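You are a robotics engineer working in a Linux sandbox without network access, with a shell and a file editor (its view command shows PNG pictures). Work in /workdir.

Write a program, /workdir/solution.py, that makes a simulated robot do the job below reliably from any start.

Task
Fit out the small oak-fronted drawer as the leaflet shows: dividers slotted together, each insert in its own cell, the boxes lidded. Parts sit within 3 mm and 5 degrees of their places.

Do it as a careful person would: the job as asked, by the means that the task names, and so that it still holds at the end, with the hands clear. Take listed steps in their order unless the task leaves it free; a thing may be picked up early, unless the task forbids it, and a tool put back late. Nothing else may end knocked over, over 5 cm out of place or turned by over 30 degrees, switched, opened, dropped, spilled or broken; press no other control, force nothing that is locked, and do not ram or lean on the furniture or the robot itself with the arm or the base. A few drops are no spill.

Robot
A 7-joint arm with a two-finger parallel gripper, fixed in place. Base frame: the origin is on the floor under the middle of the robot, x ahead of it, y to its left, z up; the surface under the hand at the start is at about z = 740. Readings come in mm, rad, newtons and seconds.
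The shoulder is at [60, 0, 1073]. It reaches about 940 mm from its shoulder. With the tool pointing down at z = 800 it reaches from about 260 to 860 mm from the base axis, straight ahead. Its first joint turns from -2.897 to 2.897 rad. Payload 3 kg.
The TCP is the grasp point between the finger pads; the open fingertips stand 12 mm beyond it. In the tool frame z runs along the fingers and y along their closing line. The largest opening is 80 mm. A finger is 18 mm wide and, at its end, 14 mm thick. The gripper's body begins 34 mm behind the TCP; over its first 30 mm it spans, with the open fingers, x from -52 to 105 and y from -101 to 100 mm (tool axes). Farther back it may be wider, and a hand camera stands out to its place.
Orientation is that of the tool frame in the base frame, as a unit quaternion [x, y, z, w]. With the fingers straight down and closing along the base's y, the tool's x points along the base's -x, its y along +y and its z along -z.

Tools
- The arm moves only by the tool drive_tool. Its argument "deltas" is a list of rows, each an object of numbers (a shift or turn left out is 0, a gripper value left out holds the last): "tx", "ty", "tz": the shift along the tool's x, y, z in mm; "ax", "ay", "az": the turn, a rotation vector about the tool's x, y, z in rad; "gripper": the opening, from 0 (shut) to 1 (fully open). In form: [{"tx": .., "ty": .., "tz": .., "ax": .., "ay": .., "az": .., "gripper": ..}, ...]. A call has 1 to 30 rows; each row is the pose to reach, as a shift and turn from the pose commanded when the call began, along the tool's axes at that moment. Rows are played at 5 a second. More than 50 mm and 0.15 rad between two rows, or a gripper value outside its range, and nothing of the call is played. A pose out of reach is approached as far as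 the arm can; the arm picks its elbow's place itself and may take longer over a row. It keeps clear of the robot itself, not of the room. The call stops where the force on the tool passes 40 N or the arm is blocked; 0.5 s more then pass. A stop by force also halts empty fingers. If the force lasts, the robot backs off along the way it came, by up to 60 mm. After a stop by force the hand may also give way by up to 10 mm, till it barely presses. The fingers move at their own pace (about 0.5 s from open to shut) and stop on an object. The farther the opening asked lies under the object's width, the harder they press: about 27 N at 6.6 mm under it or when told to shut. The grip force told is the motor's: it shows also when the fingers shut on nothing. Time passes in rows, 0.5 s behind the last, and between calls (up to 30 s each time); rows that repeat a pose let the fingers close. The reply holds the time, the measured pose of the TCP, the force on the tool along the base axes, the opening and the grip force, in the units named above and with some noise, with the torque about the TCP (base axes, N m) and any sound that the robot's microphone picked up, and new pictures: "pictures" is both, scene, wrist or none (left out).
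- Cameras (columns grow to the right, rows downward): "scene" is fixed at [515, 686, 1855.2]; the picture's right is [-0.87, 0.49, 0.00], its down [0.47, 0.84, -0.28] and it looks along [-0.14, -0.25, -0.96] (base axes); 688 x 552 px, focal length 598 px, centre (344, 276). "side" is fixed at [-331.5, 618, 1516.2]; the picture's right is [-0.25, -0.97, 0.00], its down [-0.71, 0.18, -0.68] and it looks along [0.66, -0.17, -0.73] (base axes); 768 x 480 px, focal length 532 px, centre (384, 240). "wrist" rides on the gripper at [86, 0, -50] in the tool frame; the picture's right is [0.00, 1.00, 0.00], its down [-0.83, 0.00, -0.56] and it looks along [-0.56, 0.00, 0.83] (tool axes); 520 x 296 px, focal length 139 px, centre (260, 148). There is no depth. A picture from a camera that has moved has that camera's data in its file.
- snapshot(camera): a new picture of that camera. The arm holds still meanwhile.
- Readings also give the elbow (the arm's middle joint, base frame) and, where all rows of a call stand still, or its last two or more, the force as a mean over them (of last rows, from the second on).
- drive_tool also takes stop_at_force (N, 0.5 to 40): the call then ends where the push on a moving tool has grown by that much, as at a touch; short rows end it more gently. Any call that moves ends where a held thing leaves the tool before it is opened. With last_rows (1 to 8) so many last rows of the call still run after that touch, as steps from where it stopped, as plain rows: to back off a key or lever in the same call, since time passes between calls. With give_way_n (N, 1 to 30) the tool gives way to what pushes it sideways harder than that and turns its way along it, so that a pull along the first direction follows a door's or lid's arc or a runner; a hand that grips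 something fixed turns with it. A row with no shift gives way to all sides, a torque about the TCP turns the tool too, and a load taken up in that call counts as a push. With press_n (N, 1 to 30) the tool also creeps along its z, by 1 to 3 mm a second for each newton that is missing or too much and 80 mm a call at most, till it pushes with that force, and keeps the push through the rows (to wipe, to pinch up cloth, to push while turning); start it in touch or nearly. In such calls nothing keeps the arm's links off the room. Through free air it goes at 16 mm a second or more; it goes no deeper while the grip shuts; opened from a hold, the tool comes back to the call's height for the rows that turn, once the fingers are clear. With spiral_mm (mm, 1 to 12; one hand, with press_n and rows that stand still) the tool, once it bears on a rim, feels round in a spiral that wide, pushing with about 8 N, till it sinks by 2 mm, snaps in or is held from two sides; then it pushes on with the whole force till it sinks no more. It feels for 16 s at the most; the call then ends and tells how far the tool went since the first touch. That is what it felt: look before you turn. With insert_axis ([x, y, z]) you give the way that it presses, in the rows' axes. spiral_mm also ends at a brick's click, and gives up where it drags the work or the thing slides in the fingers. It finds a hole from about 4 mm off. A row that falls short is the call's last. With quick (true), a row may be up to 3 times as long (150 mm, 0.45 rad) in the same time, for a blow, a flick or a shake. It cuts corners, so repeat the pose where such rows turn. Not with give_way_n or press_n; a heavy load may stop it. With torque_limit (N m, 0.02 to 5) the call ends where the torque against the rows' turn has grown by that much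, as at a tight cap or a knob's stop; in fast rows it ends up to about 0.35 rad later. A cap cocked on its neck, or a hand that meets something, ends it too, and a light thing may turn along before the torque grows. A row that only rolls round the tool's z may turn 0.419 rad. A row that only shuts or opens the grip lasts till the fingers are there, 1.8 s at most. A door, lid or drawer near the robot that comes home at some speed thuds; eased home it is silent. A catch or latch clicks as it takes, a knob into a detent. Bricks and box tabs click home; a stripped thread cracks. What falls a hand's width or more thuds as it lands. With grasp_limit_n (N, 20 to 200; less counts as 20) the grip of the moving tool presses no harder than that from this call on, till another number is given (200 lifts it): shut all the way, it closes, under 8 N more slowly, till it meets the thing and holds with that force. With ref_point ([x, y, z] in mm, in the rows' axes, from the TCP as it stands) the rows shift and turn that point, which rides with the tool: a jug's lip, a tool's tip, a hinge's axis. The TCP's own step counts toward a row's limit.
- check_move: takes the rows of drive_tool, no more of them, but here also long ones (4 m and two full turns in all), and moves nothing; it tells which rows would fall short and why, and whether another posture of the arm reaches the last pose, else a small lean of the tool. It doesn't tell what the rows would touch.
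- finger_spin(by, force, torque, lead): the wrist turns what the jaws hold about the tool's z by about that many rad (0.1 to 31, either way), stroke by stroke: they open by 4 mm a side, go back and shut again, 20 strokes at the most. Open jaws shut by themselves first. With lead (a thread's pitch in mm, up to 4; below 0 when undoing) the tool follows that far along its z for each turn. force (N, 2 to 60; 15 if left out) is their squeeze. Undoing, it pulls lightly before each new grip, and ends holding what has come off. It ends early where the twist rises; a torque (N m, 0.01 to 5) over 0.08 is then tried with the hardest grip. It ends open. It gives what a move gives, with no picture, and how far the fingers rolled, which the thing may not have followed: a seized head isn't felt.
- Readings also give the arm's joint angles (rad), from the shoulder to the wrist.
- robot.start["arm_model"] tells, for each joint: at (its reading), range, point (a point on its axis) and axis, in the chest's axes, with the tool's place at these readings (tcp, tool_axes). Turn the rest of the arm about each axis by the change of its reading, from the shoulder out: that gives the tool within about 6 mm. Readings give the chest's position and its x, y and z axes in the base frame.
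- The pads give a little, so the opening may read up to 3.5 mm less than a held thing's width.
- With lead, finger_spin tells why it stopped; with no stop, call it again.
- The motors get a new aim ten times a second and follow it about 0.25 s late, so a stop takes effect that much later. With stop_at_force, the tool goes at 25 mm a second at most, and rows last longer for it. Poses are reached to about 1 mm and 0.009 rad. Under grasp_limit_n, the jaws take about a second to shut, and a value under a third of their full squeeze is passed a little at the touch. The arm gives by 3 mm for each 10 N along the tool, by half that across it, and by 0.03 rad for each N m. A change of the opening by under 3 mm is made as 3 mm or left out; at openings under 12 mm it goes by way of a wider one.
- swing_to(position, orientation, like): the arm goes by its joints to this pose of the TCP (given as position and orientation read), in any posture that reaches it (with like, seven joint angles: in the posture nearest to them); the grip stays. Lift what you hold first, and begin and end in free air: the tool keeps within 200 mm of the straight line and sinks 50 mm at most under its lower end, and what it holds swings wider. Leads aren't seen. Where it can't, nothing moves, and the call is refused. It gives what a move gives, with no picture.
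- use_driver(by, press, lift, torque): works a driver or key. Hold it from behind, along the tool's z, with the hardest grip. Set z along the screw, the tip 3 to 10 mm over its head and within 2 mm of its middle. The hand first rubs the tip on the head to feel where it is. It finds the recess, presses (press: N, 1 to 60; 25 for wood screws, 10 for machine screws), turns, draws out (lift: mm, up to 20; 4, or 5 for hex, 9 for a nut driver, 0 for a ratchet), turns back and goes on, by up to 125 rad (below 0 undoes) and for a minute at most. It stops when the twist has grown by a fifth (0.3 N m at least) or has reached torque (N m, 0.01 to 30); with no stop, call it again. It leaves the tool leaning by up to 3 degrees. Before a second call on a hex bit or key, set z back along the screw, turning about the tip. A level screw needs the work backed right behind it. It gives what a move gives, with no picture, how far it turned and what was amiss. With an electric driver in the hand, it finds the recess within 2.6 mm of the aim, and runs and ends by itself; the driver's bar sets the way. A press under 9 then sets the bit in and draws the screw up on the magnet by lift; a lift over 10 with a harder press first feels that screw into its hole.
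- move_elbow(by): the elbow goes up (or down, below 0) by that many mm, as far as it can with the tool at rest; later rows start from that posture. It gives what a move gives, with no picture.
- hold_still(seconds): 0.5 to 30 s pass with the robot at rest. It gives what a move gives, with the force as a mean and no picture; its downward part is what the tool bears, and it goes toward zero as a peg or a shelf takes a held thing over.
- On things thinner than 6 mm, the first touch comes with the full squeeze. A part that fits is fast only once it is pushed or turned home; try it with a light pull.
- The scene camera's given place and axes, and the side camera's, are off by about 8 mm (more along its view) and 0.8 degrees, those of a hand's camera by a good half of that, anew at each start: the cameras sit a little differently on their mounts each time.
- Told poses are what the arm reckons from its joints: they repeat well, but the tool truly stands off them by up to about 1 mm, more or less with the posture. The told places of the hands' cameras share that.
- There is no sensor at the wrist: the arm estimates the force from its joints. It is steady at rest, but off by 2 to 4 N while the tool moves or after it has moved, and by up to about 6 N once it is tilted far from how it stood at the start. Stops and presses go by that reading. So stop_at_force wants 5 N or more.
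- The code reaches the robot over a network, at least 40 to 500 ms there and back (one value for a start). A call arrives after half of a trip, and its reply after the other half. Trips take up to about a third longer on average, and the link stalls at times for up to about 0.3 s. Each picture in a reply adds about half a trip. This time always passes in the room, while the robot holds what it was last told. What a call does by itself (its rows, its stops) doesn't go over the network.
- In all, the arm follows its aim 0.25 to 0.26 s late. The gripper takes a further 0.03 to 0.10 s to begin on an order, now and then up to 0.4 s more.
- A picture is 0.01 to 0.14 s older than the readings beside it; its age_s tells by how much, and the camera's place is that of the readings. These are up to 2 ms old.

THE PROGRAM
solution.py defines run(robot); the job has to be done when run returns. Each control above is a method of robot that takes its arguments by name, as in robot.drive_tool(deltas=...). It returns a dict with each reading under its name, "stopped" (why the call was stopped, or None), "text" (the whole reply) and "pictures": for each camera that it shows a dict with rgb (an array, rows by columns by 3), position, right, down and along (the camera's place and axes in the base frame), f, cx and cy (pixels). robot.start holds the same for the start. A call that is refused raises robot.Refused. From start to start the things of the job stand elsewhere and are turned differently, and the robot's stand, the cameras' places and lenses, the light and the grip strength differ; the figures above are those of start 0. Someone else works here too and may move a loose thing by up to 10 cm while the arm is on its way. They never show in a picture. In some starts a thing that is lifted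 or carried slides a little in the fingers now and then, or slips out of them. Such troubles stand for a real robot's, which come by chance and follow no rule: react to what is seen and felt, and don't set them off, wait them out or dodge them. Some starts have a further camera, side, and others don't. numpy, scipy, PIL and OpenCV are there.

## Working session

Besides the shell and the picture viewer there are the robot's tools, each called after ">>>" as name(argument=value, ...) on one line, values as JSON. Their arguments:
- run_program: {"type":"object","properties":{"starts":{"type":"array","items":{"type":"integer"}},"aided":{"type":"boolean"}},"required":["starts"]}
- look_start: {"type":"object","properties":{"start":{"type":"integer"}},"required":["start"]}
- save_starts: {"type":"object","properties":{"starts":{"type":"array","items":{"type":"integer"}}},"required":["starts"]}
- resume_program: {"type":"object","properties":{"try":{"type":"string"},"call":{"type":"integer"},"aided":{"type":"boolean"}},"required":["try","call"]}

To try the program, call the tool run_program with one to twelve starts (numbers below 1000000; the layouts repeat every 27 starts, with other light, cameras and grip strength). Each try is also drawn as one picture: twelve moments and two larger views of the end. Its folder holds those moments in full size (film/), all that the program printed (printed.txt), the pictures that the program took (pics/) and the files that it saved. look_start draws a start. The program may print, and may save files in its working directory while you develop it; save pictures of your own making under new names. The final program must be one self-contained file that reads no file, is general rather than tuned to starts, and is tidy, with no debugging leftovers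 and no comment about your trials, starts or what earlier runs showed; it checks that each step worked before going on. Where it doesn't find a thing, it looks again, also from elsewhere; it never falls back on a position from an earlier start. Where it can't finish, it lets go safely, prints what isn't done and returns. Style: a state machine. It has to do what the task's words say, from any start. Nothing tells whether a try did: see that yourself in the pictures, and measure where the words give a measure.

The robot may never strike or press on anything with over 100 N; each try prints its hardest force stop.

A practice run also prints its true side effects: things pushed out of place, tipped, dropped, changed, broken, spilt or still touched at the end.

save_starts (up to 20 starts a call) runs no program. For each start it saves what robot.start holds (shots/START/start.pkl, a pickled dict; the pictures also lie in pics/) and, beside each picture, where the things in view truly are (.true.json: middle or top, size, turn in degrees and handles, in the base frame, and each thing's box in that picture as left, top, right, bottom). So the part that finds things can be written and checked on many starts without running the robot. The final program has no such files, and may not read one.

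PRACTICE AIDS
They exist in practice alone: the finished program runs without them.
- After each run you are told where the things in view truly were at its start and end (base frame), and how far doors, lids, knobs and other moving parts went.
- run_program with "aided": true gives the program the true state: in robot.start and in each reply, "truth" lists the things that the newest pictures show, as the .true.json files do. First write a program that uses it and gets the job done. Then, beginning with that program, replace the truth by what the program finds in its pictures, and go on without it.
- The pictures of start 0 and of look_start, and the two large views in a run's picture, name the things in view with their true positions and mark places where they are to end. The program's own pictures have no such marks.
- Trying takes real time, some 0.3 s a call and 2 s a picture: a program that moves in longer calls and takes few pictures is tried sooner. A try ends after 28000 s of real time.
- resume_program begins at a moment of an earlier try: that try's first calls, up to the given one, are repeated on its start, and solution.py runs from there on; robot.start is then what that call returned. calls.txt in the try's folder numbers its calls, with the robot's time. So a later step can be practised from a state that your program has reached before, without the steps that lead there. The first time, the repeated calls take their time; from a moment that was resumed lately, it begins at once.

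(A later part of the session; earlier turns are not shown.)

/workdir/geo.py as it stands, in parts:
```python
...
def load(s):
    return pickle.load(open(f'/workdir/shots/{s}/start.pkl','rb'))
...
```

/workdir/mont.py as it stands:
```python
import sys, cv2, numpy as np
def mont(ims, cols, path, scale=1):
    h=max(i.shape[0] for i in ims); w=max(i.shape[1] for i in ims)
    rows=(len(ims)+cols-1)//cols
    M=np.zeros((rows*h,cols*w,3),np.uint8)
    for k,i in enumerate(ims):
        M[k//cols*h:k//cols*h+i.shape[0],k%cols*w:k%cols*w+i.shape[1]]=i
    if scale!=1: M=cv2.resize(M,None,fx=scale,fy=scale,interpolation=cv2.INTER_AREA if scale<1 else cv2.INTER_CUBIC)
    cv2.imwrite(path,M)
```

>>> run_program(starts=[0], aided=true)

```text
start 0: the program ran to its end; ended at 139 s after 50 calls; force stops 0; side effects: none; picture: runs/005_start0/film.png
truly, at the start (base frame, mm): long divider middle [108.0, 740.0, 766.0], turned 45.0 degrees; long divider middle [197.0, 651.0, 766.0], turned 45.0 degrees; short divider middle [79.0, 770.0, 766.0], turned 45.0 degrees; short divider middle [138.0, 711.0, 766.0], turned 45.0 degrees; short divider middle [168.0, 681.0, 766.0], turned 45.0 degrees; walnut box middle [787.0, 499.0, 768.0], turned 119.0 degrees; walnut lid middle [380.0, 222.0, 754.0], turned 126.0 degrees; walnut box middle [600.0, 53.0, 768.0], turned 58.0 degrees; walnut lid middle [506.0, 100.0, 754.0], turned 52.0 degrees; walnut box middle [713.0, 213.0, 768.0], turned -29.0 degrees; walnut lid middle [665.0, 117.0, 754.0], turned 46.0 degrees; steel brush cup middle [534.0, 360.0, 783.0], turned 65.0 degrees; cherry lipstick block middle [471.0, 264.0, 774.0], turned -144.0 degrees; steel brush cup middle [702.0, 322.0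, 783.0], turned 51.0 degrees; cherry lipstick block middle [613.0, 172.0, 774.0], turned -42.0 degrees; black ring stand middle [584.0, 254.0, 776.0], turned -38.0 degrees
truly, at the end (base frame, mm): long divider middle [108.0, 740.0, 766.0], turned 45.0 degrees; long divider middle [197.0, 651.0, 766.0], turned 45.0 degrees; short divider middle [79.0, 770.0, 766.0], turned 45.0 degrees; short divider middle [138.0, 711.0, 766.0], turned 45.0 degrees; short divider middle [168.0, 681.0, 766.0], turned 45.0 degrees; walnut box middle [787.0, 499.0, 768.0], turned 119.0 degrees; walnut lid middle [380.0, 222.0, 754.0], turned 126.0 degrees; walnut box middle [600.0, 53.0, 768.0], turned 58.0 degrees; walnut lid middle [506.0, 100.0, 754.0], turned 52.0 degrees; walnut box middle [713.0, 213.0, 768.0], turned -29.0 degrees; walnut lid middle [665.0, 117.0, 754.0], turned 46.0 degrees; steel brush cup middle [534.0, 360.0, 783.0], turned 65.0 degrees; cherry lipstick block middle [471.0, 264.0, 774.0], turned -144.0 degrees; steel brush cup middle [702.0, 322.0, 783.0], turned 51.0 degrees; cherry lipstick block middle [613.0, 172.0, 774.0], turned -42.0 degrees; black ring stand middle [584.0, 254.0, 776.0], turned -38.0 degrees
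6, 0.25, 0.18] gap 80.0 0.0 None q [2.513, -1.03, -2.098, 1.66, -0.885, 0.904, 0.646]
part t 104.9 to [600.  53. 870.] err [134.  113.8  -0.8] [ 0.1726 -0.108   0.3714] F [0.2, -0.3, 0.3] T [0.35, 0.18, 0.19] gap 80.0 0.0 None q [2.602, -0.913, -2.243, 1.681, -0.702, 0.812, 1.609]
part t 110.7 to [600.  53. 870.] err [134.1 113.4  -1. ] [ 0.1668 -0.1084  0.3769] F [-1.0, 0.1, 1.3] T [0.13, 0.17, -0.08] gap 80.0 0.0 None q [2.417, -1.227, -1.897, 1.639, -1.145, 1.059, -1.358]
lidside t 113.2 to [488.2  77.2 824. ] err [137.1  79.8 -11.4] [ 0.1723 -0.106   0.3741] F [0.8, -1.5, 0.1] T [0.32, 0.17, -0.01] gap 80.0 0.1 None q [2.135, -1.203, -2.007, 2.11, -1.23, 0.581, -0.454]
lidside t 114.7 to [490.   79.6 806. ] err [136.8  84.5  -9.9] [ 0.1686 -0.105   0.3745] F [-0.2, -1.1, 0.2] T [0.17, 0.32, 0.11] gap 80.0 0.1 None q [2.101, -1.332, -2.042, 2.101, -1.253, 0.454, -0.538]
 t 116.9 to [ 400.  100. 1000.] err [121.8  15.3 -24.3] [ 0.1677 -0.1049  0.3766] F [2.8, -1.3, -0.1] T [0.41, 0.39, 0.16] gap 80.0 0.1 None q [1.667, -0.89, -1.433, 2.442, -0.934, 0.958, -0.309]
[[-0.1377006  -0.8727      0.4685    ]
 [-0.2461014   0.4883      0.8373    ]
 [-0.95948026  0.         -0.282     ]]
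hand t 122.5 to [ 471.8  608.7 1412.2] err [-0.2  0.1 -0.2] [0.0015 0.0067 0.0045] F [1.4, -1.7, -0.6] T [0.02, 0.46, 0.31] gap 80.0 0.1 None q [1.288, 0.126, -0.291, 1.607, 0.539, 0.148, -0.513]
hand t 125.1 to [ 471.8  608.7 1412.2] err [-0.2  0.2 -0.3] [0.0015 0.0067 0.0045] F [1.4, -1.7, -0.5] T [0.02, 0.46, 0.32] gap 24.3 0.1 None q [1.288, 0.126, -0.291, 1.607, 0.539, 0.148, -0.511]
hand t 127.4 to [ 471.8  608.7 1412.2] err [-0.2  0.2 -0.3] [0.0015 0.0067 0.0045] F [1.5, -1.8, -0.5] T [0.02, 0.46, 0.32] gap 0.0 20.1 None q [1.288, 0.126, -0.291, 1.607, 0.539, 0.148, -0.511]
[[-0.8727      0.1377006   0.4685    ]
 [ 0.4883      0.2461014   0.8373    ]
 [ 0.          0.95948026 -0.282     ]]
hand t 133.2 to [ 471.8  608.7 1412.2] err [-0.3  0.1  0.6] [ 0.0008  0.003  -0.    ] F [0.7, -3.1, -1.0] T [-0.1, 0.38, 0.4] gap 79.6 0.1 None q [1.443, 0.134, -0.456, 1.602, 0.59, 0.155, 1.026]
hand t 136.0 to [ 471.8  608.7 1412.2] err [-0.3 -0.   0.4] [ 0.0008  0.003  -0.    ] F [0.7, -3.1, -0.7] T [-0.11, 0.35, 0.44] gap 24.1 0.2 None q [1.443, 0.134, -0.456, 1.604, 0.592, 0.154, 1.025]
hand t 138.3 to [ 471.8  608.7 1412.2] err [-0.3  0.1  0.4] [ 0.0008  0.003  -0.    ] F [0.8, -3.1, -0.7] T [-0.11, 0.36, 0.44] gap 0.0 19.9 None q [1.443, 0.134, -0.456, 1.604, 0.592, 0.154, 1.025]
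```

```bash
cd /workdir; cut -c1-230 runs/005_start0/printed.txt | sed -e 's/F \[.*gap/ gap/' | head -48; python3 -c "
from mont import *
import pickle
L=pickle.load(open('runs/005_start0/log.pkl','rb'))
ims=[cv2.resize(l['pictures']['scene']['rgb'][100:400,170:520,::-1],None,fx=2.5,fy=2.5,interpolation=cv2.INTER_CUBIC) for t,l in L if t=='hand']
mont([ims[0],ims[3],ims[2],ims[4]],2,f'v/a.png')
"
```

```text
drawer t 2.5 to [401.5 479.5 910.5] err [-0.  -0.1 -0.2] [-0.0018  0.0008 -0.004 ]  gap 80.0 0.0 None q [0.775, 0.686, 0.194, 1.463, -0.023, 1.59, 0.187]
drawer t 4.3 to [392.2 470.2 889.4] err [ 0.2 -0.3  0.2] [-0.0017 -0.0023 -0.003 ]  gap 80.0 0.0 None q [0.761, 0.456, 0.199, 1.899, -0.051, 1.054, 0.199]
drawer t 5.8 to [396.3 474.3 880. ] err [ 0.3 -0.3  0.4] [-0.0034  0.0029 -0.0014]  gap 80.0 0.0 None q [0.771, 0.377, 0.183, 2.101, -0.106, 0.675, 0.244]
drawer t 8.2 to [405.1 463.  889.4] err [ 0.1 -0.4  0.1] [-0.0028  0.0011 -0.0057]  gap 80.0 0.1 None q [0.75, 0.415, 0.14, 1.977, 0.18, 0.929, 0.766]
drawer t 10.6 to [396.9 451.1 888.3] err [-0.2 -0.3 -0. ] [-0.0046 -0.0002 -0.0019]  gap 80.0 0.1 None q [0.698, 0.328, 0.152, 2.166, 0.6, 0.723, 1.159]
drawer t 12.6 to [403.4 444.6 880. ] err [ 0.6 -0.1  0.2] [-0.0008 -0.0018 -0.0023]  gap 80.0 0.1 None q [0.962, 0.325, -0.049, 2.178, 0.023, 0.641, 1.684]
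drawer t 14.9 to [385.  442.9 909.4] err [0.3 0.1 0.2] [ 0.005  -0.0002  0.0014]  gap 80.0 0.1 None q [1.255, 0.202, -0.312, 2.344, 0.525, 0.438, 2.065]
drawer t 17.7 to [359.5 437.5 905.8] err [12.8  2.5  1.7] [ 0.0381 -0.0174  0.3778]  gap 80.0 0.1 None q [2.344, 0.963, -1.445, 2.286, 1.367, 0.995, 2.072]
drawer t 19.6 to [366.6 444.6 880. ] err [ 5.5 -2.9 24.5] [ 0.1697 -0.1042  0.3749]  gap 80.0 0.1 None q [2.34, 1.026, -1.457, 2.271, 1.391, 1.056, 2.075]
drawer t 23.2 to [406.3 441.7 929.4] err [-0.   2.1 29.3] [ 0.1703 -0.1061  0.3722]  gap 80.0 0.1 None q [2.126, 0.77, -1.452, 2.129, 1.222, 1.232, 0.468]
drawer t 26.8 to [406.3 484.3 929.4] err [-16.1  -1.7  35.4] [ 0.1705 -0.1064  0.3784]  gap 80.0 0.1 None q [2.112, 0.757, -1.321, 1.948, 0.787, 1.182, -0.703]
drawer t 30.3 to [363.7 484.3 889.4] err [-10.3  -9.2  30.4] [ 0.1718 -0.1084  0.3734]  gap 80.0 0.0 None q [2.278, 0.531, -1.182, 2.32, 0.531, 0.457, -1.965]
drawer t 31.9 to [366.6 481.4 880. ] err [-8.4 -6.1 30.2] [ 0.1731 -0.1088  0.3771]  gap 80.0 0.1 None q [1.993, 0.387, -0.96, 2.279, 0.707, 0.531, -2.232]
drawer t 34.2 to [385.  483.1 889.4] err [-10.8  -1.6  32.5] [ 0.1731 -0.1119  0.3724]  gap 80.0 0.2 None q [2.185, 0.686, -1.21, 2.117, 0.648, 0.819, -1.316]
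rack t 37.9 to [145.2 718.2 909.4] err [ -82.2 -109.9   34.2] [ 0.1729 -0.1078  0.3755]  gap 80.0 0.0 None q [2.201, 0.445, -0.7, 1.916, 0.38, 0.965, 0.148]
rack t 39.5 to [145.2 718.2 839.4] err [-76.7 -97.1  36.2] [ 0.1729 -0.1078  0.3755]  gap 80.0 0.1 None q [2.131, 0.599, -0.632, 1.88, 0.49, 0.876, 0.077]
rack t 43.0 to [123.8 725.2 829.4] err [ -77.3 -103.9   34.3] [ 0.1716 -0.108   0.3758]  gap 80.0 0.0 None q [2.154, 0.559, -0.529, 1.99, -0.086, 0.62, -0.939]
rack t 45.4 to [138.  737.  845.8] err [ -83.7 -101.8   37.7] [ 0.1681 -0.1033  0.3723]  gap 80.0 0.1 None q [2.093, 0.559, -0.522, 1.899, 0.197, 0.745, -0.44]
rack t 49.0 to [164.  711.  865.8] err [-77.3 -95.3  36.6] [ 0.1742 -0.1096  0.3713]  gap 80.0 0.2 None q [2.206, 0.497, -0.721, 2.025, 0.66, 0.707, 0.677]
rack t 51.4 to [153.1 695.9 862.7] err [-70.9 -96.4  32.7] [ 0.1733 -0.11    0.376 ]  gap 80.0 0.1 None q [2.295, 0.457, -0.744, 2.162, 0.66, 0.49, 1.475]
 t 55.0 to [ 300.  400. 1050.] err [ 15.3 -55.5   5.6] [ 0.1723 -0.1053  0.3776]  gap 80.0 0.1 None q [1.929, -0.754, -0.956, 2.573, -0.71, 0.962, 0.29]
part t 57.4 to [471. 264. 880.] err [64.4 48.2 11.5] [ 0.1729 -0.108   0.3754]  gap 80.0 0.1 None q [2.553, -0.663, -2.012, 2.215, -0.84, 0.618, 0.197]
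part t 60.0 to [471. 264. 870.] err [65.4 49.8 12.7] [ 0.1736 -0.1063  0.3759]  gap 80.0 0.0 None q [2.66, -0.588, -2.129, 2.222, -0.717, 0.539, 0.997]
part t 62.7 to [471. 264. 870.] err [65.3 49.9 12.2] [ 0.1697 -0.1082  0.3742]  gap 80.0 0.1 None q [2.784, -0.496, -2.253, 2.239, -0.546, 0.482, 1.934]
part t 68.5 to [471. 264. 870.] err [65.3 50.2 12.3] [ 0.1706 -0.101   0.3787]  gap 80.0 0.0 None q [2.454, -0.934, -1.869, 2.166, -1.14, 0.817, -0.869]
part t 71.5 to [584. 254. 880.] err [59.4 89.3 25.9] [ 0.1724 -0.1061  0.3736]  gap 80.0 0.0 None q [2.728, -0.922, -2.047, 1.777, -0.897, 0.871, 0.112]
part t 74.1 to [584. 254. 870.] err [60.8 91.3 26.4] [ 0.1755 -0.1066  0.3739]  gap 80.0 0.0 None q [2.773, -0.888, -2.117, 1.778, -0.84, 0.819, 0.955]
part t 76.8 to [584. 254. 870.] err [60.9 90.8 26.2] [ 0.1691 -0.1025  0.3725]  gap 80.0 0.1 None q [2.838, -0.817, -2.208, 1.785, -0.724, 0.775, 1.944]
part t 82.5 to [584. 254. 870.] err [60.9 91.3 26.1] [ 0.172  -0.1022  0.3724]  gap 80.0 0.1 None q [2.648, -1.154, -1.866, 1.74, -1.161, 1.037, -1.012]
part t 85.5 to [506. 100. 880.] err [123.1  73.9  -7.5] [ 0.1715 -0.1105  0.3736]  gap 80.0 0.0 None q [2.253, -0.965, -1.929, 2.065, -1.061, 0.827, -0.003]
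part t 88.1 to [506. 100. 870.] err [123.9  76.4  -6.9] [ 0.1712 -0.1079  0.3739]  gap 80.0 0.1 None q [2.334, -0.862, -2.037, 2.07, -0.939, 0.724, 0.81]
part t 90.8 to [506. 100. 870.] err [123.4  76.1  -6.8] [ 0.1754 -0.1077  0.3714]  gap 80.0 0.0 None q [2.44, -0.721, -2.168, 2.096, -0.737, 0.613, 1.745]
part t 96.6 to [506. 100. 870.] err [123.7  76.5  -7. ] [ 0.1722 -0.1051  0.3769]  gap 80.0 0.0 None q [2.218, -1.126, -1.855, 2.04, -1.213, 0.942, -1.166]
part t 99.5 to [600.  53. 880.] err [133.4 112.2  -1.1] [ 0.171  -0.1086  0.3736]  gap 80.0 0.0 None q [2.452, -1.101, -1.991, 1.658, -0.995, 0.977, -0.18]
part t 102.2 to [600.  53. 870.] err [134.5 113.   -0.9] [ 0.17   -0.1036  0.372 ]  gap 80.0 0.0 None q [2.513, -1.03, -2.098, 1.66, -0.885, 0.904, 0.646]
part t 104.9 to [600.  53. 870.] err [134.  113.8  -0.8] [ 0.1726 -0.108   0.3714]  gap 80.0 0.0 None q [2.602, -0.913, -2.243, 1.681, -0.702, 0.812, 1.609]
part t 110.7 to [600.  53. 870.] err [134.1 113.4  -1. ] [ 0.1668 -0.1084  0.3769]  gap 80.0 0.0 None q [2.417, -1.227, -1.897, 1.639, -1.145, 1.059, -1.358]
lidside t 113.2 to [488.2  77.2 824. ] err [137.1  79.8 -11.4] [ 0.1723 -0.106   0.3741]  gap 80.0 0.1 None q [2.135, -1.203, -2.007, 2.11, -1.23, 0.581, -0.454]
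lidside t 114.7 to [490.   79.6 806. ] err [136.8  84.5  -9.9] [ 0.1686 -0.105   0.3745]  gap 80.0 0.1 None q [2.101, -1.332, -2.042, 2.101, -1.253, 0.454, -0.538]
 t 116.9 to [ 400.  100. 1000.] err [121.8  15.3 -24.3] [ 0.1677 -0.1049  0.3766]  gap 80.0 0.1 None q [1.667, -0.89, -1.433, 2.442, -0.934, 0.958, -0.309]
[[-0.1377006  -0.8727      0.4685    ]
 [-0.2461014   0.4883      0.8373    ]
 [-0.95948026  0.         -0.282     ]]
hand t 122.5 to [ 471.8  608.7 1412.2] err [-0.2  0.1 -0.2] [0.0015 0.0067 0.0045]  gap 80.0 0.1 None q [1.288, 0.126, -0.291, 1.607, 0.539, 0.148, -0.513]
hand t 125.1 to [ 471.8  608.7 1412.2] err [-0.2  0.2 -0.3] [0.0015 0.0067 0.0045]  gap 24.3 0.1 None q [1.288, 0.126, -0.291, 1.607, 0.539, 0.148, -0.511]
hand t 127.4 to [ 471.8  608.7 1412.2] err [-0.2  0.2 -0.3] [0.0015 0.0067 0.0045]  gap 0.0 20.1 None q [1.288, 0.126, -0.291, 1.607, 0.539, 0.148, -0.511]
[[-0.8727      0.1377006   0.4685    ]
 [ 0.4883      0.2461014   0.8373    ]
```

View /workdir/v/a.png

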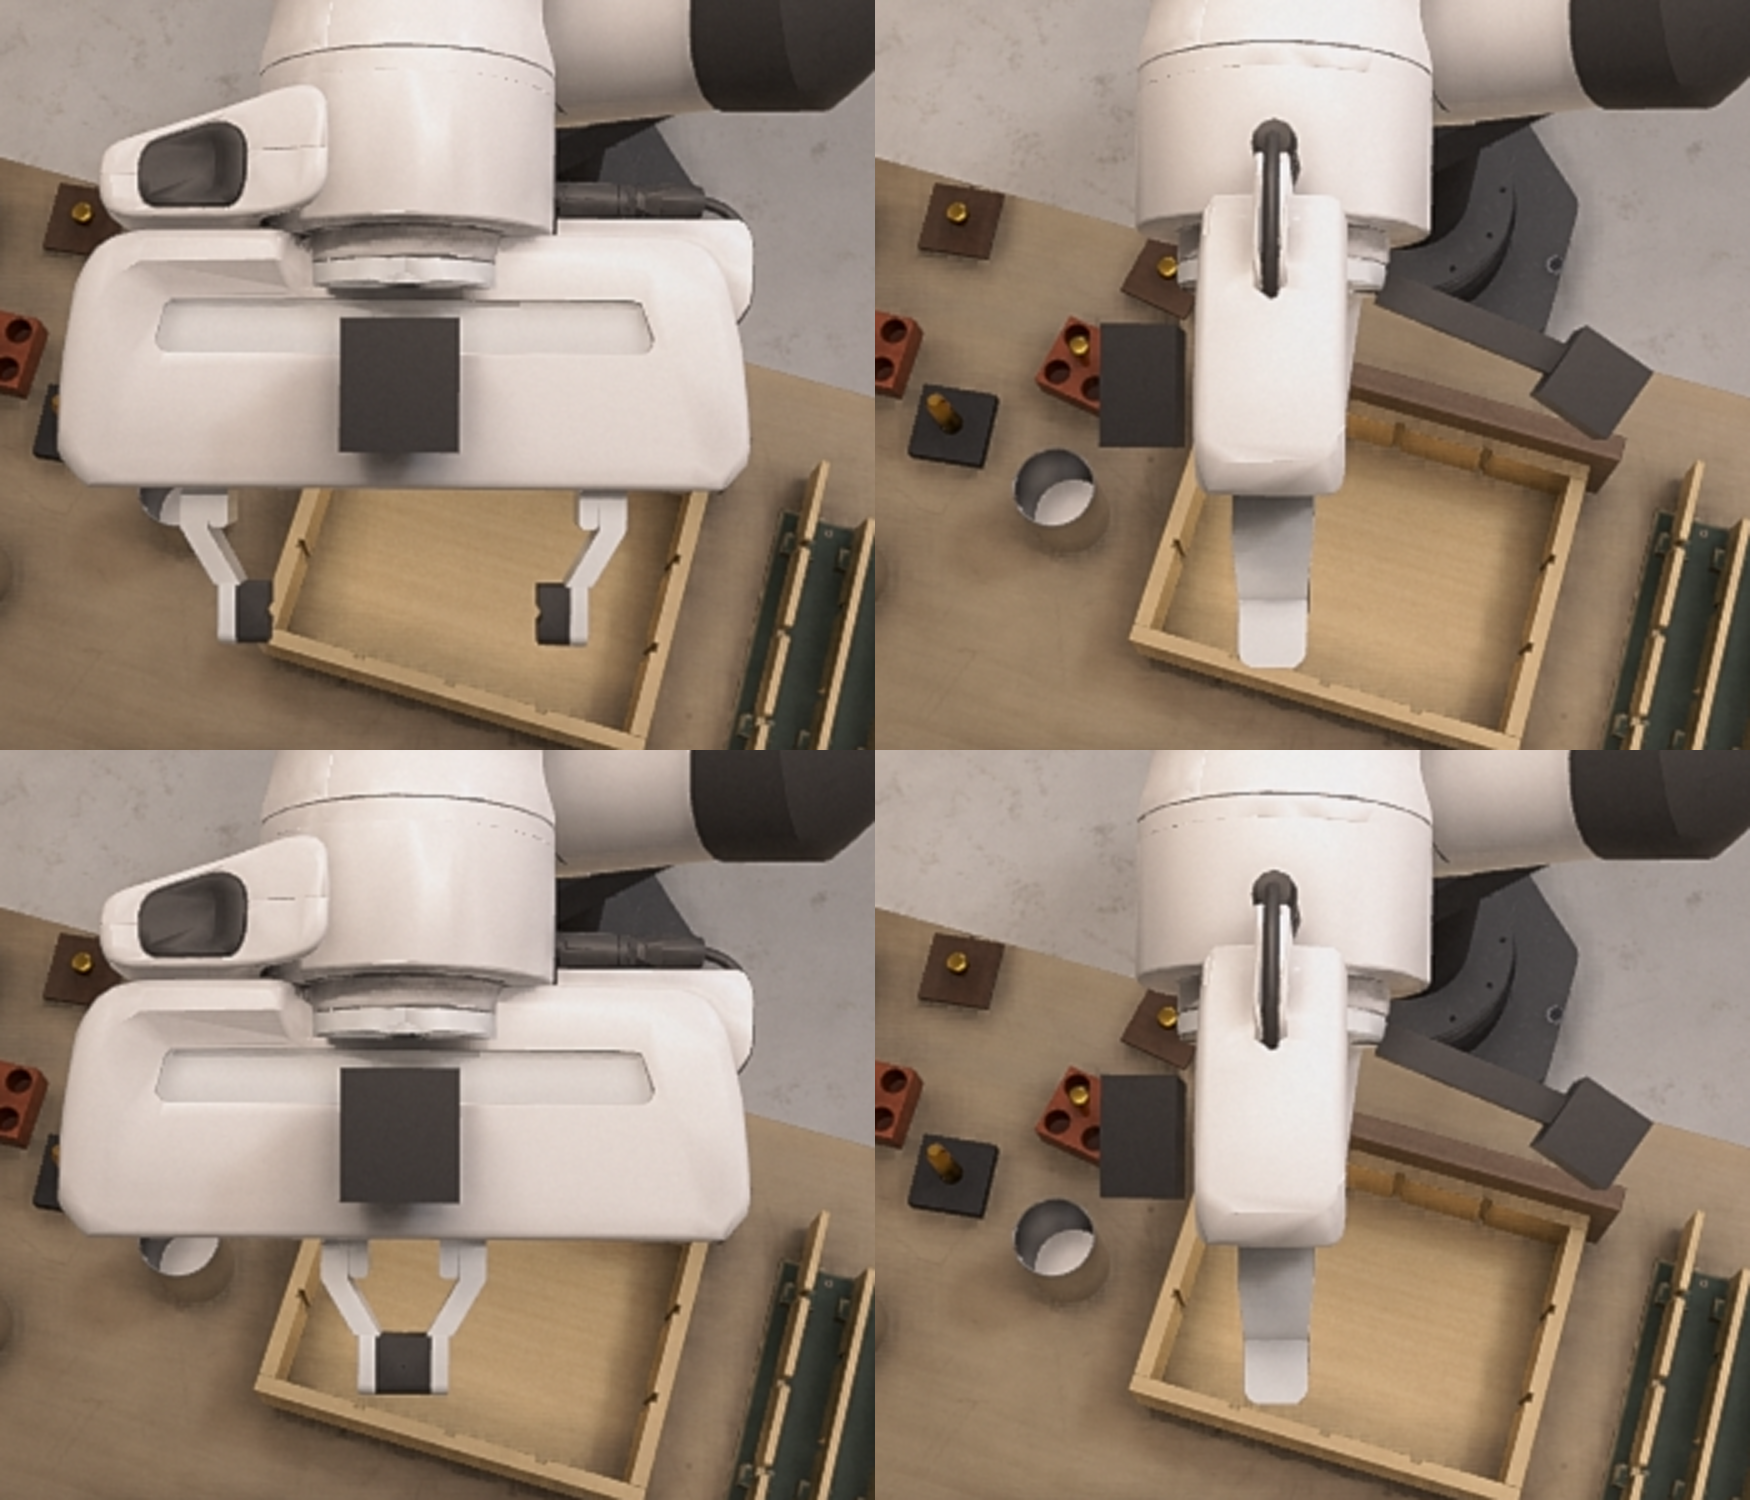

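```bash
cd /workdir; cat > fit0.py <<'E'
# offline: parametric edge fit
import numpy as np, cv2, pickle
from scipy.spatial.transform import Rotation as Rot
from scipy.optimize import least_squares
from mont import mont
np.set_printoptions(precision=3,suppress=True,linewidth=200)
class V:
    def __init__(s,l):
        p=l['pictures']['wrist']; s.rgb=p['rgb']; s.img=cv2.GaussianBlur(p['rgb'].astype(np.float32),(0,0),0.6)
        s.R0=Rot.from_matrix(np.c_[p['right'],p['down'],p['along']]).as_matrix(); s.p0=np.array(p['position']); s.f=p['f']; s.c=np.array([p['cx'],p['cy']])
        s.tp=np.array(l['position']); s.tR=Rot.from_quat(l['orientation']).as_matrix(); s.gap=l['finger_gap']
    def pose(s,m):
        return s.p0+s.R0@m[:3], s.R0@Rot.from_rotvec(m[3:6]/1000).as_matrix()
    def proj(s,X,m):
        p,R=s.pose(m); Y=(X-p)@R; z=np.maximum(Y[:,2:],1e-3); xy=Y[:,:2]/z
        if len(m)>6: xy=xy*(1+m[6]/1000+m[7]/1000*(xy**2).sum(1,keepdims=True))
        return s.c-0.5+s.f*xy
def seg(a,b,step=4,trim=2.5):
    a=np.array(a,float);b=np.array(b,float);L=np.linalg.norm(b-a)
    return a,b
def blocked(o,P,boxes):
    B=np.array(boxes,float); lo=B[:,0::2]+.15; hi=B[:,1::2]-.15
    d=o-P; d=np.where(np.abs(d)<1e-9,1e-9,d)
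    t1=(lo[None]-P[:,None])/d[:,None]; t2=(hi[None]-P[:,None])/d[:,None]
    tn=np.minimum(t1,t2).max(2); tf=np.maximum(t1,t2).min(2)
    return ((tf>np.maximum(tn,0))&(tn<1)).any(1)
def handboxes(g):
    h=g/2
    return [[-13,13,h-3,h+18,-10,15],[-13,13,-h-18,-h+3,-10,15],[-14,14,h-1,h+30,-40,-6],[-14,14,-h-30,-h+1,-40,-6],[-25,25,-108,108,-120,-31]]
def measure(v,uv,n,R,pol):
    t=np.c_[-n[:,1],n[:,0]]; s=np.arange(-R-1,R+1.01,.25)
    prof=0
    for k in (-1,0,1):
        q=(uv[:,None]+s[None,:,None]*n[:,None]+k*t[:,None]).astype(np.float32)
        prof=prof+cv2.remap(v.img,q[...,0],q[...,1],cv2.INTER_CUBIC,borderMode=cv2.BORDER_REPLICATE)/3
    g=prof[:,4:]-prof[:,:-4]; s=s[2:-2]; mag=np.sqrt((g**2).mean(2)); sg=g.sum(2)*pol[:,None]
    mag=np.where(sg<0,0,mag)
    pk=np.zeros_like(mag); pk[:,1:-1]=mag[:,1:-1]*((mag[:,1:-1]>=mag[:,2:])&(mag[:,1:-1]>=mag[:,:-2]))
    k=np.clip((pk*np.exp(-.5*(s/(R*.6))**2)).argmax(1),1,len(s)-2); i=np.arange(len(k))
    a,b,c=mag[i,k-1],mag[i,k],mag[i,k+1]
    off=s[k]+.25*np.clip(.5*(a-c)/np.minimum(a-2*b+c,-1e-6),-1,1)
    return off,pk[i,k]
def run_fit(views,model,P,free,m,Rs=(5,4,3,2,1.5,1.5),mfree=6):
    """model(P)-> pts(N,3) local, tang, pol, name, boxes; P has x,y,yaw"""
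    def world(P):
        pts,tg,side,names,boxes=model(P); R=Rot.from_euler('z',P['yaw'],degrees=True).as_matrix(); o=np.array([P['x'],P['y'],740+P.get('dz',0)])
        return pts@R.T+o,tg@R.T,side@R.T,names,pts,boxes,R,o
    for Rr in Rs:
        X,T,S,names,pts,boxes,R,o=world(P); obs=[]
        for v in views:
            cp,cR=v.pose(m); uv=v.proj(X,m); t=v.proj(X+T*.5,m)-uv; ln=np.linalg.norm(t,axis=1); t/=ln[:,None]+1e-9
            ok=((X-cp)@cR[:,2]>30)&(uv[:,0]>6)&(uv[:,0]<513)&(uv[:,1]>6)&(uv[:,1]<290)&(ln>.08)
            ok&=~blocked(R.T@(cp-o),pts,boxes)&~blocked(v.tR.T@(cp-v.tp),(X-v.tp)@v.tR,handboxes(v.gap))
            i=np.nonzero(ok)[0]
            if len(i)==0: continue
            n=np.c_[-t[i,1],t[i,0]]; pol=np.sign(np.round(((v.proj(X[i]+S[i]*.5,m)-uv[i])*n).sum(1),6))
            off,st=measure(v,uv[i],n,Rr,pol); g=st>3
            obs.append((v,i[g],uv[i][g]+off[g,None]*n[g],n[g],np.minimum(st[g]/12,1)))
        def res(x):
            Q=dict(P); Q.update(zip(free,x[mfree:])); X=world(Q)[0]; mm=np.r_[x[:mfree],m[mfree:]]
            return np.concatenate([((v.proj(X[i],mm)-q)*n).sum(1)*w for v,i,q,n,w in obs])
        x0=np.r_[m[:mfree],[P[k] for k in free]]
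        r=least_squares(lambda x:np.r_[res(x),(x-x0)*.01],x0,loss='cauchy',f_scale=max(.25,Rr*.15),max_nfev=15)
        m=np.r_[r.x[:mfree],m[mfree:]]; P.update(zip(free,r.x[mfree:])); e=res(r.x)
    print('n',len(e),'med',np.median(np.abs(e)),'m',m); print({k:round(float(P[k]),2) for k in P})
    nm=np.concatenate([names[i] for v,i,q,n,w in obs])
    print({k:(int((nm==k).sum()),round(float(np.median(np.abs(e[nm==k]))),2)) for k in map(str,sorted(set(nm)))})
    return P,m,obs,world(P)[0]
def draw(obs,X,m,path,k=3,cols=2,crop=None):
    ims=[]
    for v,i,q,n,w in obs:
        im=cv2.resize(v.rgb[...,::-1].copy(),None,fx=k,fy=k,interpolation=cv2.INTER_CUBIC); uv=v.proj(X[i],m)
        for a,b in zip(uv,q):
            cv2.circle(im,tuple(((a+.5)*k-.5).round().astype(int)),1,(0,255,0) if np.linalg.norm(a-b)<.5 else (0,0,255),-1)
        if crop:
            c=np.clip((uv.mean(0)*k).astype(int),crop,np.array(im.shape[1::-1])-crop); im=im[c[1]-crop:c[1]+crop,c[0]-crop:c[0]+crop]
        ims.append(im[::-1,::-1])
    mont(ims,cols,path)
class M:
    def __init__(s): s.P=[];s.T=[];s.S=[];s.N=[];s.B=[]
    def line(s,a,b,n,name,side=(0,0,0),trim=2.):
        a=np.array(a,float);b=np.array(b,float);t=(b-a)/np.linalg.norm(b-a)
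        s.P.append(np.linspace(a+t*trim,b-t*trim,n)); s.T.append(np.tile(t,(n,1))); s.S.append(np.tile(side,(n,1))); s.N+=[name]*n
    def ring(s,c,r,n,name):
        a=np.arange(n)*2*np.pi/n; s.P.append(np.c_[np.cos(a)*r,np.sin(a)*r,0*a]+c); s.T.append(np.c_[-np.sin(a),np.cos(a),0*a]); s.S.append(np.zeros((n,3))); s.N+=[name]*n
    def sq(s,h,z,n,name):
        for a,b in [((-h,-h),(h,-h)),((h,-h),(h,h)),((h,h),(-h,h)),((-h,h),(-h,-h))]: s.line((*a,z),(*b,z),n,name)
    def out(s): return np.vstack(s.P),np.vstack(s.T),np.vstack(s.S).astype(float),np.array(s.N),s.B
def drawer(P):
    a,b,w,H,F,pw,pt,pH,g,pitch=[P[k] for k in 'a b w H F pw pt pH g pitch'.split()]; m=M(); g=g/2
    us=np.array([-1,0,1])*pitch; vs=np.array([-.5,.5])*pitch; gd=P['gd']
    for s in (-1,1):
        e=np.r_[-a,np.c_[us-g,us+g].ravel(),a].reshape(-1,2)
        for u0,u1 in e: m.line((u0,s*b,H),(u1,s*b,H),8,'itop',(0,s,0)); m.line((u0,s*b,F),(u1,s*b,F),8,'floor'); m.B.append([u0,u1,*sorted([s*b,s*(b+w)]),0,H])
        e=np.r_[-b,np.c_[vs-g,vs+g].ravel(),b].reshape(-1,2)
        for v0,v1 in e: m.line((s*a,v0,H),(s*a,v1,H),8,'itop',(s,0,0)); m.line((s*a,v0,F),(s*a,v1,F),8,'floor'); m.B.append([*sorted([s*a,s*(a+w)]),v0,v1,0,H])
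        for u in us:
            for k in (-1,1): m.line((u+k*g,s*b,F+5),(u+k*g,s*b,H),8,'groove',(k,0,0))
        for v in vs:
            for k in (-1,1): m.line((s*a,v+k*g,F+5),(s*a,v+k*g,H),8,'groove',(0,k,0))
        m.line((s*(a+w),-b-w,H),(s*(a+w),b+w,H),30,'otop')
        m.B+=[[-a-w,a+w,*sorted([s*(b+gd),s*(b+w)]),0,H],[*sorted([s*(a+gd),s*(a+w)]),-b-w,b+w,0,H]]
        m.line((s*pw,-b-w,pH),(s*pw,-b-w-pt,pH),4,'pend'); m.line((s*pw,-b-w,10),(s*pw,-b-w,pH),10,'pvert'); m.line((s*pw,-b-w-pt,10),(s*pw,-b-w-pt,pH),10,'pvert')
    m.line((-a-w,b+w,H),(a+w,b+w,H),40,'otop'); m.line((-a-w,-b-w,H),(a+w,-b-w,H),40,'pjoin')
    m.line((-pw,-b-w,pH),(pw,-b-w,pH),40,'ptop'); m.line((-pw,-b-w-pt,pH),(pw,-b-w-pt,pH),40,'ptop')
    m.B.append([-pw,pw,-b-w-pt,-b-w,0,pH])
    return m.out()
if __name__=='__main__':
    L4=pickle.load(open('runs/004_start0/log.pkl','rb')); L5=pickle.load(open('runs/005_start0/log.pkl','rb'))
    views=[V(l) for t,l in L4[12:16]]+[V(l) for t,l in L5 if t=='drawer']
    from geo import hit
    p=L4[14][1]['pictures']['wrist']
    c=[hit(p,520-u/1.726,296-(v-511)/1.726,806) for u,v in [(202,876),(630,876)]]; print(c)
    c0=(c[0]+c[1])/2+96*np.array([.707,.707,0])
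    P=dict(x=c0[0],y=c0[1],yaw=-45,a=129,b=96,w=12,H=66,F=6,pw=156,pt=18,pH=94,g=7,pitch=66,gd=4)
    P,m,obs,X=run_fit(views,drawer,P,['x','y','yaw'],np.zeros(8),Rs=(8,6,4,3))
    P,m,obs,X=run_fit(views,drawer,P,[k for k in P if k!='gd'],m,Rs=(4,3,2,2,1.5))
    draw(obs[1:4]+obs[9:12],X,m,'v/a.png',k=2)
    P,m,obs,X=run_fit(views,drawer,P,[k for k in P if k!='gd'],m,Rs=(2,1.5),mfree=8)
    pickle.dump((P,m),open('d0.pkl','wb'))
E
time python3 fit0.py
```

```text
[array([203.189, 527.489, 806.   ]), array([385.606, 344.716, 806.   ])]
n 8890 med 0.4276046571395636 m [-2.399 -1.581  0.108 10.3    4.941 -8.833  0.     0.   ]
{'x': 359.76, 'y': 501.78, 'yaw': -44.56, 'a': 129.0, 'b': 96.0, 'w': 12.0, 'H': 66.0, 'F': 6.0, 'pw': 156.0, 'pt': 18.0, 'pH': 94.0, 'g': 7.0, 'pitch': 66.0, 'gd': 4.0}
{'floor': (1824, 0.57), 'groove': (2460, 0.36), 'itop': (1535, 0.43), 'otop': (1285, 0.34), 'pend': (70, 1.83), 'pjoin': (602, 0.44), 'ptop': (990, 0.59), 'pvert': (124, 0.27)}
n 8754 med 0.2991290052264219 m [-2.555 -0.492 -1.187 11.826  4.116 -5.862  0.     0.   ]
{'x': 360.21, 'y': 501.53, 'yaw': -44.77, 'a': 128.31, 'b': 95.49, 'w': 12.16, 'H': 67.67, 'F': 10.88, 'pw': 155.98, 'pt': 18.55, 'pH': 96.42, 'g': 6.94, 'pitch': 65.64, 'gd': 4.0}
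{'floor': (1784, 0.23), 'groove': (2436, 0.32), 'itop': (1492, 0.36), 'otop': (1272, 0.36), 'pend': (69, 0.83), 'pjoin': (598, 0.21), 'ptop': (984, 0.42), 'pvert': (119, 0.18)}
n 8751 med 0.2988501960209478 m [-2.52  -0.516 -1.266 11.687  3.976 -5.806  1.441 -0.155]
{'x': 360.23, 'y': 501.5, 'yaw': -44.77, 'a': 128.19, 'b': 95.41, 'w': 12.14, 'H': 67.69, 'F': 10.89, 'pw': 155.85, 'pt': 18.59, 'pH': 96.43, 'g': 6.94, 'pitch': 65.58, 'gd': 4.0}
{'floor': (1782, 0.23), 'groove': (2438, 0.31), 'itop': (1489, 0.36), 'otop': (1273, 0.35), 'pend': (68, 0.84), 'pjoin': (598, 0.21), 'ptop': (984, 0.43), 'pvert': (119, 0.17)}
real	0m9.972s
user	0m13.703s
sys	0m0.377s
```

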